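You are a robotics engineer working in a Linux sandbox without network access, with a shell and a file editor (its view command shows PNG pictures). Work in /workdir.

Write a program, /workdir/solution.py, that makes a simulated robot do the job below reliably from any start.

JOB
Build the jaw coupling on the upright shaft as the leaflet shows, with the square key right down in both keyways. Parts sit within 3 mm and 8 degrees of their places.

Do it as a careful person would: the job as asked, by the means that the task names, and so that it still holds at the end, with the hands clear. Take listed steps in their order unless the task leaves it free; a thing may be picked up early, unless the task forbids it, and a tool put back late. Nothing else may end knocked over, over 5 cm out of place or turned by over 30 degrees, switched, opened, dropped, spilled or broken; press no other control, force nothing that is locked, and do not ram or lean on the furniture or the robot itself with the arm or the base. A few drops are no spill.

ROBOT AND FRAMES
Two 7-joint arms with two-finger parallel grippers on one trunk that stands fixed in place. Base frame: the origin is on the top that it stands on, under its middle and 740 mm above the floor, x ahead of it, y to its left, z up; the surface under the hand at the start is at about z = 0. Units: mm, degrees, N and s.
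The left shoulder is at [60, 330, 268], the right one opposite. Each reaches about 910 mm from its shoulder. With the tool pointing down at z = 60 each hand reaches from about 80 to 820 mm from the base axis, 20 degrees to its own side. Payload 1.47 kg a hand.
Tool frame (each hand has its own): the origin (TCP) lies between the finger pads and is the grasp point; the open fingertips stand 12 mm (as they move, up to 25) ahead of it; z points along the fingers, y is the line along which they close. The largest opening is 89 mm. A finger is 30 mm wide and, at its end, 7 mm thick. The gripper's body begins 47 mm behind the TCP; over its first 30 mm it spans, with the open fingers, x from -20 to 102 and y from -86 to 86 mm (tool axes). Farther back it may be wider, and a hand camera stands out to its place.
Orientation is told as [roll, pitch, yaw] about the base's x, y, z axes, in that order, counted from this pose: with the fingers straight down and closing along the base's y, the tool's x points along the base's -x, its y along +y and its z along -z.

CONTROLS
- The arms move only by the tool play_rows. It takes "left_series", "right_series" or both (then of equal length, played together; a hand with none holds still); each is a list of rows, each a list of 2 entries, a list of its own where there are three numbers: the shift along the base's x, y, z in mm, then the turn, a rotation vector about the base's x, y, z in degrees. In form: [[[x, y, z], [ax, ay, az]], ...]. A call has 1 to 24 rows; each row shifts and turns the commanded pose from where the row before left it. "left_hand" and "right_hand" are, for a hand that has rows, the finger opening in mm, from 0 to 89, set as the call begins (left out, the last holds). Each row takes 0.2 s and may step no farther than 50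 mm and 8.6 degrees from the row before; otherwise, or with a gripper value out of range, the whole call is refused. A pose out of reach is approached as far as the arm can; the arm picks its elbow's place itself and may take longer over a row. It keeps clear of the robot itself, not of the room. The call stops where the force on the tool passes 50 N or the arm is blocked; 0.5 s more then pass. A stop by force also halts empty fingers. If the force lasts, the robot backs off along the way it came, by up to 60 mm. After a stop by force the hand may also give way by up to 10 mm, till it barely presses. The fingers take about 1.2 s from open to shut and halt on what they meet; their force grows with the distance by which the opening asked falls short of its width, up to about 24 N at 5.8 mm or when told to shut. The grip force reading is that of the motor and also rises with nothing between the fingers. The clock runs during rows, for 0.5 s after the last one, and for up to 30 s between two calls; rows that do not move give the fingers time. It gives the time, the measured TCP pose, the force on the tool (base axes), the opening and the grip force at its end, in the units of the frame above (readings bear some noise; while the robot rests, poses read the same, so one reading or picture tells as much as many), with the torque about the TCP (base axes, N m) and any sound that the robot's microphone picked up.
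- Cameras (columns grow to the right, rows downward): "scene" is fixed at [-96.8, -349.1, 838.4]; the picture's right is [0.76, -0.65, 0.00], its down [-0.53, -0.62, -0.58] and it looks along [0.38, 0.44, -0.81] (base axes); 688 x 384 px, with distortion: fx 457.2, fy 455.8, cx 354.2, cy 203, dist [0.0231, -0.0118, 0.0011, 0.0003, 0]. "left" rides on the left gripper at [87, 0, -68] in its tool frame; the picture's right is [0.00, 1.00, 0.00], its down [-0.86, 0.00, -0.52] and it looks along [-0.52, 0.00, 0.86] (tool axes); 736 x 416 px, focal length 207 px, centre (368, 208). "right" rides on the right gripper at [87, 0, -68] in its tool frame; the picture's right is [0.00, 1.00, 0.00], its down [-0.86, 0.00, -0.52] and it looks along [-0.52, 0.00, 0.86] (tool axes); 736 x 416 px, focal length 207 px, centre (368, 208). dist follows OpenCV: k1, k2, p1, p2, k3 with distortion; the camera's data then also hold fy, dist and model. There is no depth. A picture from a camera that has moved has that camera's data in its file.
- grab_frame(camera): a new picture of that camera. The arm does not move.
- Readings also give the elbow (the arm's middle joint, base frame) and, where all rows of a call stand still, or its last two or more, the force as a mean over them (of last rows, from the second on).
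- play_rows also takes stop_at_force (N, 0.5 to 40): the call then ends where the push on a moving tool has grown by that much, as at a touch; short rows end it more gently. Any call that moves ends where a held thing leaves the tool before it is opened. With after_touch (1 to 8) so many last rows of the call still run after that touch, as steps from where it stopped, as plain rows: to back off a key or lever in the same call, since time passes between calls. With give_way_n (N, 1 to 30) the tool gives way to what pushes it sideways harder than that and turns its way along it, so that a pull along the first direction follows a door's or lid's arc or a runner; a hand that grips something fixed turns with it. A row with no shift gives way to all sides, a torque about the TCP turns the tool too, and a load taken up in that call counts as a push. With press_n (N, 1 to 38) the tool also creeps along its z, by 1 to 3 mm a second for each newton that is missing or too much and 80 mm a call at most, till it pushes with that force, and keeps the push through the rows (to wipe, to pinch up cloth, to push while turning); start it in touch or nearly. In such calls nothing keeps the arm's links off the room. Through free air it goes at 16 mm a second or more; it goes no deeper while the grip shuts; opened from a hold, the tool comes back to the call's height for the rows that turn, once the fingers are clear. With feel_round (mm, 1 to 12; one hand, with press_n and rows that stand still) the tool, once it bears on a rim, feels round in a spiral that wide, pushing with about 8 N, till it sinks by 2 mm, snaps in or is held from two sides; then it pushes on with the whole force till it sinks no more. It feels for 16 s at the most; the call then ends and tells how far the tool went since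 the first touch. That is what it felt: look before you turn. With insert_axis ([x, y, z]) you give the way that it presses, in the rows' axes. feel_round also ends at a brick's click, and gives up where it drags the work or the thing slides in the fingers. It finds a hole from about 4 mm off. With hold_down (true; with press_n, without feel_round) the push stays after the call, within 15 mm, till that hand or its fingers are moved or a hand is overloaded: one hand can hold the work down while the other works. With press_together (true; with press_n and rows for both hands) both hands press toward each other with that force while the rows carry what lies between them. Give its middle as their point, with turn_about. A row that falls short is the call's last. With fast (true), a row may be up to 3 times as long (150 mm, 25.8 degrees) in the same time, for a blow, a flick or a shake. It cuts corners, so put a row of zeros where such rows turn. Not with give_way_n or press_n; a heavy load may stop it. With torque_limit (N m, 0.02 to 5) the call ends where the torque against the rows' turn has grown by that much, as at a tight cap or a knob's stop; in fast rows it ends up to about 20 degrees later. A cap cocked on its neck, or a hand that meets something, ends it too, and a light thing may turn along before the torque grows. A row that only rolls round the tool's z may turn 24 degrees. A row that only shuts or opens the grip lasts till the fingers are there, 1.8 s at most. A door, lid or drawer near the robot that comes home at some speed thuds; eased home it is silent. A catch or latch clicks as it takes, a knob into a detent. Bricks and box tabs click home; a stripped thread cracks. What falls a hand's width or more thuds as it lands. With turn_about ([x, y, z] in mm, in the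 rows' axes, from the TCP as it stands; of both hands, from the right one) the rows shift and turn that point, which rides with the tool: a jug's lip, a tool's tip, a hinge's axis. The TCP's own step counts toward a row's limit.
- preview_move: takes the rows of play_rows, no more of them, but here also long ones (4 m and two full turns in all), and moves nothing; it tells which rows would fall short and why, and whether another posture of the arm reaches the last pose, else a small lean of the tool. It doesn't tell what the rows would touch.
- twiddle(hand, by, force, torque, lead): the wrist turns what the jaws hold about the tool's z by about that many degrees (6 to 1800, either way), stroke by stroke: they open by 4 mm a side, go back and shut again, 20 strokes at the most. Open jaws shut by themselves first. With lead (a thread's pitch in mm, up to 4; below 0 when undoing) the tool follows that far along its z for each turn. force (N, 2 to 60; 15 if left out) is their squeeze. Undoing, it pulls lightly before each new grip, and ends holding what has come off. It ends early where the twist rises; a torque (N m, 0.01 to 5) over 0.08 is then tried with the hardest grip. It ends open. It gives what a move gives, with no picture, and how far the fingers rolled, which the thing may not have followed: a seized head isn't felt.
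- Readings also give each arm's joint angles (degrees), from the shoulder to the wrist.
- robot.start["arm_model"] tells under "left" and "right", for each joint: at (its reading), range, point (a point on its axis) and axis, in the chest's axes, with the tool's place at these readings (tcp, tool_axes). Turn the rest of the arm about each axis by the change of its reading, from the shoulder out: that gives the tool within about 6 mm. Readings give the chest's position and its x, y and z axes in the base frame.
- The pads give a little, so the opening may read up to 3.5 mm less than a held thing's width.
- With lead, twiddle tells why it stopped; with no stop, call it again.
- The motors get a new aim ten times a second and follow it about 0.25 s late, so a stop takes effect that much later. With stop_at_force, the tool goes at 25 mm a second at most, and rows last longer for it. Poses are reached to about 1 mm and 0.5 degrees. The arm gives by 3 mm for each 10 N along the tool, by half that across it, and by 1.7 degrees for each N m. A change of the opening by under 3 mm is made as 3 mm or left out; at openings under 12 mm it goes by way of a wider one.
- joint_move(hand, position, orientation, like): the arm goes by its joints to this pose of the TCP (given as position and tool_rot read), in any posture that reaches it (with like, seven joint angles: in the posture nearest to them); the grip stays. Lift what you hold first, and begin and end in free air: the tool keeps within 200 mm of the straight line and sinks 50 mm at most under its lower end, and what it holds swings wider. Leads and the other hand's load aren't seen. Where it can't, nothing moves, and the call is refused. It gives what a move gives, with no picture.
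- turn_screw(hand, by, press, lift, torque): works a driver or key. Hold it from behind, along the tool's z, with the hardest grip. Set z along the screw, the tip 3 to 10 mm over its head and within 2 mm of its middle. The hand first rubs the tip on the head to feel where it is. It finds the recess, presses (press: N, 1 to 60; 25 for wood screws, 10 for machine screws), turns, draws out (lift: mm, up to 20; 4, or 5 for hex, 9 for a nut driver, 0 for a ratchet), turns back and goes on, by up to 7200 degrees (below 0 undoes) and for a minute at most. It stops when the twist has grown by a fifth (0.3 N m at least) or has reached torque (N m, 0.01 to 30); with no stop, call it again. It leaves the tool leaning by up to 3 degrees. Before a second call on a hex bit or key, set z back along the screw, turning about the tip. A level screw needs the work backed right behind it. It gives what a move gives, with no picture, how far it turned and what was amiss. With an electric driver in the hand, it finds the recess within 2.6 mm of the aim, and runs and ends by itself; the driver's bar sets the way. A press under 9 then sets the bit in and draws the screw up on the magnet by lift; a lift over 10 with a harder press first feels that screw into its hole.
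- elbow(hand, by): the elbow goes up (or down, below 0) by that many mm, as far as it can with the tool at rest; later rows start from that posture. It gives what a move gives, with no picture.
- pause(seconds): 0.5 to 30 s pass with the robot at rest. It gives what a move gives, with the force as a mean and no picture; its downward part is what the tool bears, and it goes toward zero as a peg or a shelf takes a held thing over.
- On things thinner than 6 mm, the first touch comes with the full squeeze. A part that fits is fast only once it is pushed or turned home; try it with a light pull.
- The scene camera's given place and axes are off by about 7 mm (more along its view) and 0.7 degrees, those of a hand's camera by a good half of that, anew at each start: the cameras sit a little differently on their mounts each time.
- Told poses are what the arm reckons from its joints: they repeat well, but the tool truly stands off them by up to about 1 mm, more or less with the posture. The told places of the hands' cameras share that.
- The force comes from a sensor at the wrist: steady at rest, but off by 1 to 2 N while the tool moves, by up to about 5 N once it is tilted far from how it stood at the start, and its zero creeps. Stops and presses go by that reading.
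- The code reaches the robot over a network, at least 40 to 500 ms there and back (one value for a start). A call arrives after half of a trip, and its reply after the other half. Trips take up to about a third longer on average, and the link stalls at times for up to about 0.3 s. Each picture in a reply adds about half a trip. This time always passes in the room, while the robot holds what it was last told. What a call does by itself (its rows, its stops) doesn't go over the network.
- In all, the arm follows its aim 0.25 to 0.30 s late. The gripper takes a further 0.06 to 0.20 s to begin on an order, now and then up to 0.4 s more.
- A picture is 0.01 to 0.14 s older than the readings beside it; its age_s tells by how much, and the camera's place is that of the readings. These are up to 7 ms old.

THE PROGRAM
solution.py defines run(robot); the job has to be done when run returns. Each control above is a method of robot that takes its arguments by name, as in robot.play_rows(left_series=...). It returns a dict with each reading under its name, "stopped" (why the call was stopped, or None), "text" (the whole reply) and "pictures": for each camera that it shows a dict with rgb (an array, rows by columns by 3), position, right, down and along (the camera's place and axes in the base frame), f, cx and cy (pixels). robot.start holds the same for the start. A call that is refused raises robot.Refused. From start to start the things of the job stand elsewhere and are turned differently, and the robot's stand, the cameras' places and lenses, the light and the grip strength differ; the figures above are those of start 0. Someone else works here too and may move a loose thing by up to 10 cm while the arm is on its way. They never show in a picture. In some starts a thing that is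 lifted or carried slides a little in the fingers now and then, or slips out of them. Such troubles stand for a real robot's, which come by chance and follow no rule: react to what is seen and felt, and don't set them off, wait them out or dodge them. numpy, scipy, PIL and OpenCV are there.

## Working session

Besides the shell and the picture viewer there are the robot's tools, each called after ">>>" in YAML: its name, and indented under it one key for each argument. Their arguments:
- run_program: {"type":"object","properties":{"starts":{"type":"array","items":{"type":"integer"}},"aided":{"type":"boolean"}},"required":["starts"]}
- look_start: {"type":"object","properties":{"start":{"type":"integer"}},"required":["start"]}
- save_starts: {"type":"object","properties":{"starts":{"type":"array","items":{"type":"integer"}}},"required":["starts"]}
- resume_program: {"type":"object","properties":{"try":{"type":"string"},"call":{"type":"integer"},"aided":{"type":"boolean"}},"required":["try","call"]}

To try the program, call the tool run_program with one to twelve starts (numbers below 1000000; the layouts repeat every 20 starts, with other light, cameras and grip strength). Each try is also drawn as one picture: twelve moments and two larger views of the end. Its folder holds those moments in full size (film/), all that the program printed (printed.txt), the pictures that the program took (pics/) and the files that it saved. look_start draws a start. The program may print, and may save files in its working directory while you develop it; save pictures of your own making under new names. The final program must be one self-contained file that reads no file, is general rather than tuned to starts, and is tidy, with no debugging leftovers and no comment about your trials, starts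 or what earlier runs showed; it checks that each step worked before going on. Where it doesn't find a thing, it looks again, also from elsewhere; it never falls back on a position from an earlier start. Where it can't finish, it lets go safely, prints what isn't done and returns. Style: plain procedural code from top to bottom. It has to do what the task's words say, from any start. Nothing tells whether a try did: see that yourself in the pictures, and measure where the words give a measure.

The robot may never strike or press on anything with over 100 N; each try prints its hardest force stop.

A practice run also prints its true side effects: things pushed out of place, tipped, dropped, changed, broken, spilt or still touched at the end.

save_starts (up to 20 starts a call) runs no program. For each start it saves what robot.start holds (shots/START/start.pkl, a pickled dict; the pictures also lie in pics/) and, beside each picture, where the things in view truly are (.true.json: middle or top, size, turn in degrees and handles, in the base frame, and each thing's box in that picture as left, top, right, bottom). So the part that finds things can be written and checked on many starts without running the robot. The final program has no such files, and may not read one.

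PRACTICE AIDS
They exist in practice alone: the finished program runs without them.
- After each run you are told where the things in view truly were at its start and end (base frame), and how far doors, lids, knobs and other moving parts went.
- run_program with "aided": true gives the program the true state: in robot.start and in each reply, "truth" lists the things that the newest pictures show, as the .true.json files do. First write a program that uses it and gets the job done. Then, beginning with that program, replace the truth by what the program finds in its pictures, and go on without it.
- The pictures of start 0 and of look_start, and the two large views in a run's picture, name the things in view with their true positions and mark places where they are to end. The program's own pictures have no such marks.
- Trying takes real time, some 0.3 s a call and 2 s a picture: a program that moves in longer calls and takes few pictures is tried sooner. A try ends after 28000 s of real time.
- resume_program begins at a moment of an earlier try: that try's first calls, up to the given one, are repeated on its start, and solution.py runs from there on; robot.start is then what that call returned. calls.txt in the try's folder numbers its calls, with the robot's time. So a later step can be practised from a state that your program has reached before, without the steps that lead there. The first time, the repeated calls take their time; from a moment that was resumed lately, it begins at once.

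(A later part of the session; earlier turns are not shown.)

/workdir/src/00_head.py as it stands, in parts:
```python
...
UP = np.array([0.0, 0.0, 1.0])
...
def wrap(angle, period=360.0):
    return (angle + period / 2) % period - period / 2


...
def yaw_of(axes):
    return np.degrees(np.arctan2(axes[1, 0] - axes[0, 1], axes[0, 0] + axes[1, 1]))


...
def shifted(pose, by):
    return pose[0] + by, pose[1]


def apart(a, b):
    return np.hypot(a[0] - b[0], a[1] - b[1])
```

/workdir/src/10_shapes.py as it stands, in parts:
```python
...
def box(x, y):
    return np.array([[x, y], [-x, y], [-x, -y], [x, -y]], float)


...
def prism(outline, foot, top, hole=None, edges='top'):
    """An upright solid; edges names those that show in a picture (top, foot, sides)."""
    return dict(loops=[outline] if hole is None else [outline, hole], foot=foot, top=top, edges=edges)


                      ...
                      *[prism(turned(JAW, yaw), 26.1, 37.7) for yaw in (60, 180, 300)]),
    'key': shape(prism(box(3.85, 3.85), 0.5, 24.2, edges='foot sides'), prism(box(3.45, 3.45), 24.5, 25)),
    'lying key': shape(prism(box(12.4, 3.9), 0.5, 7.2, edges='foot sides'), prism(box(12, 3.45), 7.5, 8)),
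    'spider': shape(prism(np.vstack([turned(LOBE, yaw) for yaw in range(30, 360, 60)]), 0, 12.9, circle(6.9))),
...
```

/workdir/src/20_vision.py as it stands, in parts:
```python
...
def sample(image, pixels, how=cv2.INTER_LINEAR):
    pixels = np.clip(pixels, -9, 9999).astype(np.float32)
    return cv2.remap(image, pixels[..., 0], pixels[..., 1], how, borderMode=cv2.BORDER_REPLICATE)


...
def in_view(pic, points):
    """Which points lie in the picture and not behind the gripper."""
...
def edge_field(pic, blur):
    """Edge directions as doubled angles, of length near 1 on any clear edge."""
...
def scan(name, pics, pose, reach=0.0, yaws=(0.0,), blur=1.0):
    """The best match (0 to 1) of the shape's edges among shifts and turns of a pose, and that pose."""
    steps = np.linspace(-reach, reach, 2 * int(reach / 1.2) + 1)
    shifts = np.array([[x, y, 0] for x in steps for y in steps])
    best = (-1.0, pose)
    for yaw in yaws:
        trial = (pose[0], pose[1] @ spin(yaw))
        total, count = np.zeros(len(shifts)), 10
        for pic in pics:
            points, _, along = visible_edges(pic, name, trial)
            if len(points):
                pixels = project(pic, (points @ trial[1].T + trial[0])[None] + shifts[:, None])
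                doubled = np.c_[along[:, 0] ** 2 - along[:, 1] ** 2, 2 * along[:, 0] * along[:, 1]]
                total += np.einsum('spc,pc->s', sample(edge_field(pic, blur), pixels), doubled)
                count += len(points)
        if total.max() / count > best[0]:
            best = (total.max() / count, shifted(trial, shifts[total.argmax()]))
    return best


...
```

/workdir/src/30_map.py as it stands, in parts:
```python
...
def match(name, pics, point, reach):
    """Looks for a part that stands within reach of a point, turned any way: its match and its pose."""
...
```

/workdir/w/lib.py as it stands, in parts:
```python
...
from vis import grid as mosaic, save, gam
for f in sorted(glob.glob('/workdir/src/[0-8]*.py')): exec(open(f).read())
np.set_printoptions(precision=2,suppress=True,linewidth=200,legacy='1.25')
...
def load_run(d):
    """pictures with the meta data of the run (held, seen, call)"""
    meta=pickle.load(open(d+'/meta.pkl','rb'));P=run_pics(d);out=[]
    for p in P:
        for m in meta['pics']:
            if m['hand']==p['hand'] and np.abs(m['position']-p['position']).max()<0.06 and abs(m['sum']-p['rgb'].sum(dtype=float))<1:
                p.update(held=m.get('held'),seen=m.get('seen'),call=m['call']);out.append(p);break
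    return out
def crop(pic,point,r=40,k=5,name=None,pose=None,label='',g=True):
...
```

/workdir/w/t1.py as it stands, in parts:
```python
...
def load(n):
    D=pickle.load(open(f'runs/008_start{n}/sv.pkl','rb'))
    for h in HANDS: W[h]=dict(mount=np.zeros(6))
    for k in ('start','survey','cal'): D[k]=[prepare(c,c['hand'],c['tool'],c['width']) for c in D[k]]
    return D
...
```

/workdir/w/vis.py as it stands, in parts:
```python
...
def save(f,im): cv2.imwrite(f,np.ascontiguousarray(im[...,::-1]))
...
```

View /workdir/w/a.png

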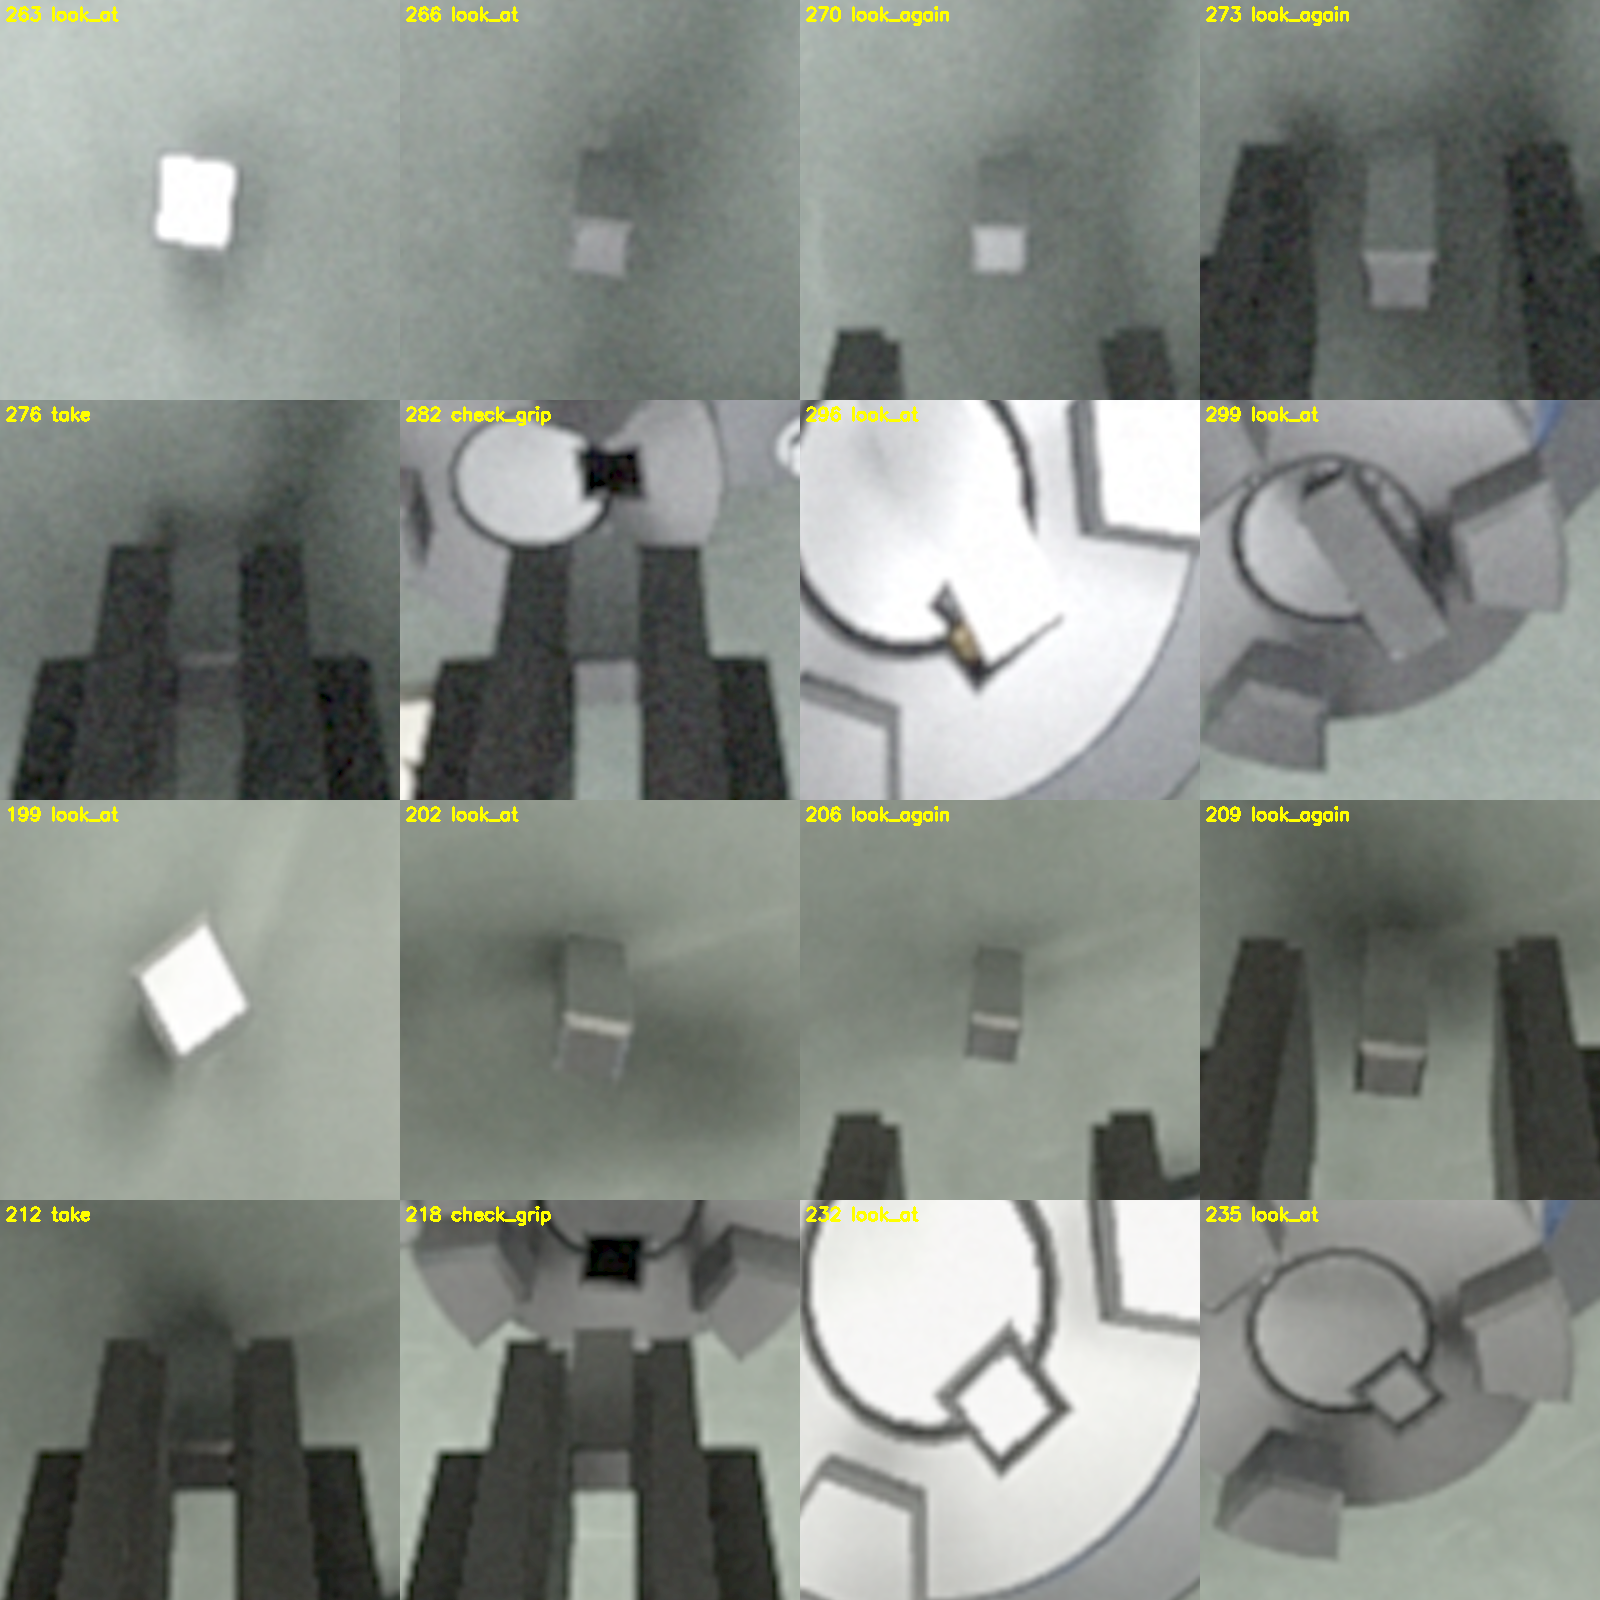

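```bash
cd /workdir && python3 - <<'E'
def sub(f,a,b):
    s=open('/workdir/src/'+f).read()
    assert s.count(a)==1,(f,a,s.count(a))
    open('/workdir/src/'+f,'w').write(s.replace(a,b))
sub('20_vision.py',"""        total, count = np.zeros(len(shifts)), 10
""","""        total = np.zeros(len(shifts))
""")
sub('20_vision.py',"""                total += np.einsum('spc,pc->s', sample(edge_field(pic, blur), pixels), doubled)
                count += len(points)
        if total.max() / count > best[0]:
            best = (total.max() / count, shifted(trial, shifts[total.argmax()]))
""","""                total += np.einsum('spc,pc->s', sample(edge_field(pic, blur), pixels), doubled) / (len(points) + 8)
        if total.max() / len(pics) > best[0]:
            best = (total.max() / len(pics), shifted(trial, shifts[total.argmax()]))
""")
E
cat > w/k4.py <<'E'
exec(open('w/lib.py').read())
T=pickle.load(open('w/truth0.pkl','rb'))
ims=[]
for d in sorted(glob.glob('runs/012*')):
    P=load_run(d);n=int(d.split('start')[1])%20
    t=T[n]['square key'];c=np.r_[t['centre'][:2],0]
    L=[p for p in P if 'on_table' in p['tag'] and in_view(p,c+UP*12) and apart(p['position'],c)<130]
    for a,b in zip(L[::2],L[1::2]):
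        out=[]
        for name in ('key','lying key'):
            s,p=match(name,[a,b],c+[3,-2,0],12)
            out.append(f"{name} {s:.2f} {np.array([scan(name,[q],p)[0] for q in (a,b)])} {p[0][:2]-c[:2]} {wrap(yaw_of(p[1])-t['yaw'],90):.1f}")
            if name=='key': ims+=[crop(q,c+UP*12,30,6,name,p,g=False) for q in (a,b)]
        print(d,a['call'],*out)
save('w/a.png',mosaic(ims,4))
E
python3 w/k4.py
```

```text
runs/012_start80 151 key 0.35 [0.59 0.11] [ 0.28 -0.51] 3.5 lying key 0.20 [0.24 0.16] [4.8  6.49] 7.6
runs/012_start80 158 key 0.36 [0.6  0.11] [ 0.35 -0.19] -2.3 lying key 0.15 [0.24 0.05] [5.34 7.54] -1.7
runs/012_start80 168 key 0.28 [0.31 0.24] [ 1.09 -0.78] 4.0 lying key 0.06 [0.08 0.05] [  6.66 -13.65] -1.1
runs/012_start80 192 key 0.36 [0.63 0.09] [ 0.38 -0.58] 2.6 lying key 0.20 [0.26 0.13] [4.6  6.57] 7.8
runs/012_start80 199 key 0.43 [0.52 0.33] [ 0.19 -0.61] 9.5 lying key 0.19 [0.28 0.11] [3.41 6.47] 15.0
runs/012_start82 49 key 0.38 [0.23 0.54] [-0.2   0.16] 7.3 lying key 0.17 [0.23 0.11] [-2.79 -3.9 ] 15.3
runs/012_start84 120 key 0.52 [0.61 0.43] [-0.61 -0.  ] 3.6 lying key 0.18 [0.19 0.18] [-0.18 -8.06] 5.4
runs/012_start88 232 key 0.46 [0.62 0.29] [-0.57  0.07] -0.2 lying key 0.14 [0.18 0.1 ] [-7.87  1.94] -9.4
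```

View /workdir/w/a.png

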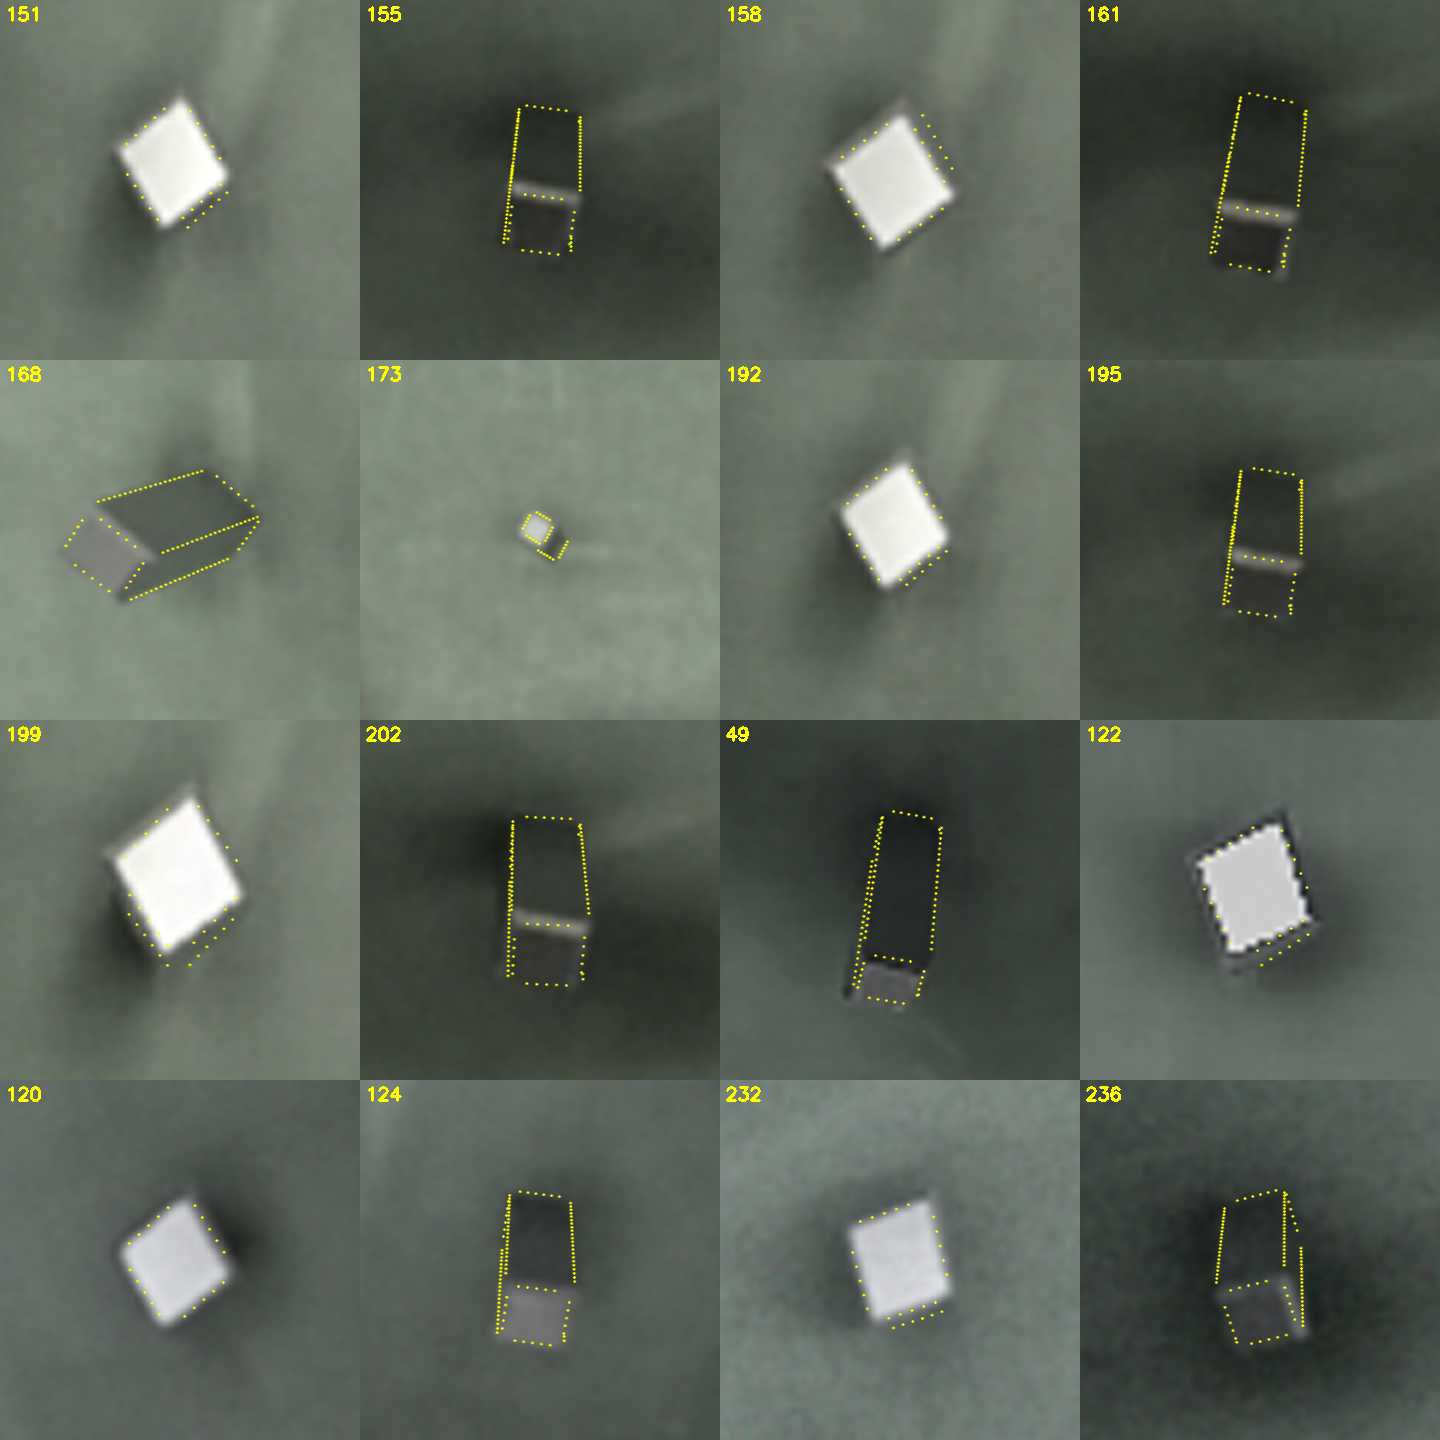

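```bash
cd /workdir && cat > w/ed.py <<'E'
def sub(f,a,b):
    s=open('/workdir/src/'+f).read()
    assert s.count(a)==1,(f,a,s.count(a))
    open('/workdir/src/'+f,'w').write(s.replace(a,b))
def between(f,a,b,new):
    s=open('/workdir/src/'+f).read()
    i=s.index(a);j=s.index(b,i) if b else len(s)
    open('/workdir/src/'+f,'w').write(s[:i]+new+s[j:])
E
python3 - <<'E'
exec(open('/workdir/w/ed.py').read())
sub('10_shapes.py',"prism(box(3.85, 3.85), 0.5, 24.2, edges='foot sides'), prism(box(3.45, 3.45), 24.5, 25)","prism(box(3.85, 3.85), 0.5, 24.2, edges='sides'), prism(box(3.6, 3.6), 24.5, 25)")
sub('10_shapes.py',"prism(box(12.4, 3.9), 0.5, 7.2, edges='foot sides'), prism(box(12, 3.45), 7.5, 8)","prism(box(12.2, 3.8), 0, 8)")
E
python3 w/k4.py
```

```text
runs/012_start80 151 key 0.33 [0.57 0.09] [ 0.07 -0.44] 4.2 lying key 0.19 [0.25 0.13] [-3.66 -7.61] 0.3
runs/012_start80 158 key 0.38 [0.62 0.14] [ 0.59 -0.24] -2.7 lying key 0.15 [0.24 0.05] [5.39 7.73] 0.9
runs/012_start80 168 key 0.27 [0.28 0.25] [ 0.73 -1.04] 4.2 lying key 0.05 [0.04 0.06] [ -3.84 -14.47] 44.6
runs/012_start80 192 key 0.34 [0.6  0.08] [ 0.46 -0.69] 3.7 lying key 0.19 [0.24 0.14] [-3.91 -7.43] -1.2
runs/012_start80 199 key 0.42 [0.52 0.32] [ 0.3  -0.63] 9.7 lying key 0.21 [0.26 0.15] [-3.75 -8.58] 1.2
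runs/012_start82 49 key 0.35 [0.24 0.47] [-0.23 -0.  ] 9.4 lying key 0.18 [0.23 0.13] [-2.89 -3.1 ] 10.9
runs/012_start84 120 key 0.51 [0.61 0.41] [-0.63  0.14] 3.6 lying key 0.18 [0.24 0.11] [-0.48  8.45] 2.1
runs/012_start88 232 key 0.43 [0.58 0.27] [-0.33  0.15] -0.7 lying key 0.17 [0.2  0.13] [-5.2   1.21] -5.3
```

```bash
cd /workdir && cat > w/k5.py <<'E'
exec(open('w/lib.py').read())
T=pickle.load(open('w/truth0.pkl','rb'))
ims=[]
for d in sorted(glob.glob('runs/012*')):
    P=load_run(d);n=int(d.split('start')[1])%20
    t=T[n]['square key'];c=np.r_[t['centre'][:2],0]
    L=[p for p in P if ('on_table' in p['tag'] or 'look_again' in p['tag']) and in_view(p,c+UP*12) and apart(p['position'],c)<100 and p['call']>100]
    for a in L:
        s,p=match('key',[a],c+[1,-1,0],3)
        print(d,a['call'],a['tag'][0],f"{s:.2f} {p[0][:2]-c[:2]} {wrap(yaw_of(p[1])-t['yaw'],90):.1f}",(a['position']-c).round())
        ims+=[crop(a,c+UP*18,20,8,'key',p,g=True)]
save('w/a.png',mosaic(ims[:20],5))
E
python3 w/k5.py
```

```text
runs/012_start80 151 look_at 0.59 [-0.03 -0.58] 0.5 [ -0.  -1. 142.]
runs/012_start80 155 look_at 0.16 [ 1.03 -1.3 ] 10.2 [ 62. -28. 141.]
runs/012_start80 158 look_at 0.58 [-0.01 -0.27] 0.2 [  3.  -9. 125.]
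runs/012_start80 161 look_at 0.13 [ 0.89 -0.4 ] -3.0 [ 64. -36. 124.]
runs/012_start80 173 look_round 0.27 [ 0.55 -0.4 ] 1.3 [-57. -54. 383.]
runs/012_start80 192 look_at 0.59 [ 0.07 -0.56] -0.1 [  1.  -1. 142.]
runs/012_start80 195 look_at 0.09 [-0.96 -0.43] 10.0 [ 62. -28. 142.]
runs/012_start80 199 look_at 0.58 [ 0.06 -0.45] -0.2 [  3.   6. 125.]
runs/012_start80 202 look_at 0.31 [ 0.9  -0.94] 10.3 [ 64. -20. 125.]
runs/012_start80 206 look_again 0.35 [ 0.68 -0.96] 8.1 [ 79. -40. 154.]
runs/012_start80 209 look_again 0.21 [-0.45  0.44] 0.3 [ 79. -40. 108.]
runs/012_start82 122 look_at 0.52 [-0.17  0.74] -0.8 [  0.  -0. 143.]
runs/012_start82 126 look_at 0.41 [-0.22  0.51] -0.0 [-16.  65. 143.]
runs/012_start82 130 look_again 0.27 [-0.48  0.11] 0.9 [-50.  71. 156.]
runs/012_start82 133 look_again 0.38 [-0.39  0.25] -4.6 [-50.  72. 109.]
runs/012_start84 120 look_at 0.62 [-0.82  0.15] 2.1 [ -4.   0. 143.]
runs/012_start84 124 look_at 0.40 [-0.46  0.24] 5.8 [-12.  66. 143.]
runs/012_start84 128 look_again 0.54 [-0.29 -0.3 ] -0.1 [ -0.  87. 155.]
runs/012_start84 131 look_again 0.24 [-0.28 -1.04] 2.0 [  2.  87. 110.]
runs/012_start88 232 look_at 0.60 [-0.79  0.17] 1.6 [ -2.   0. 142.]
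runs/012_start88 236 look_at 0.25 [-0.31  0.5 ] -7.8 [ 60. -24. 143.]
```

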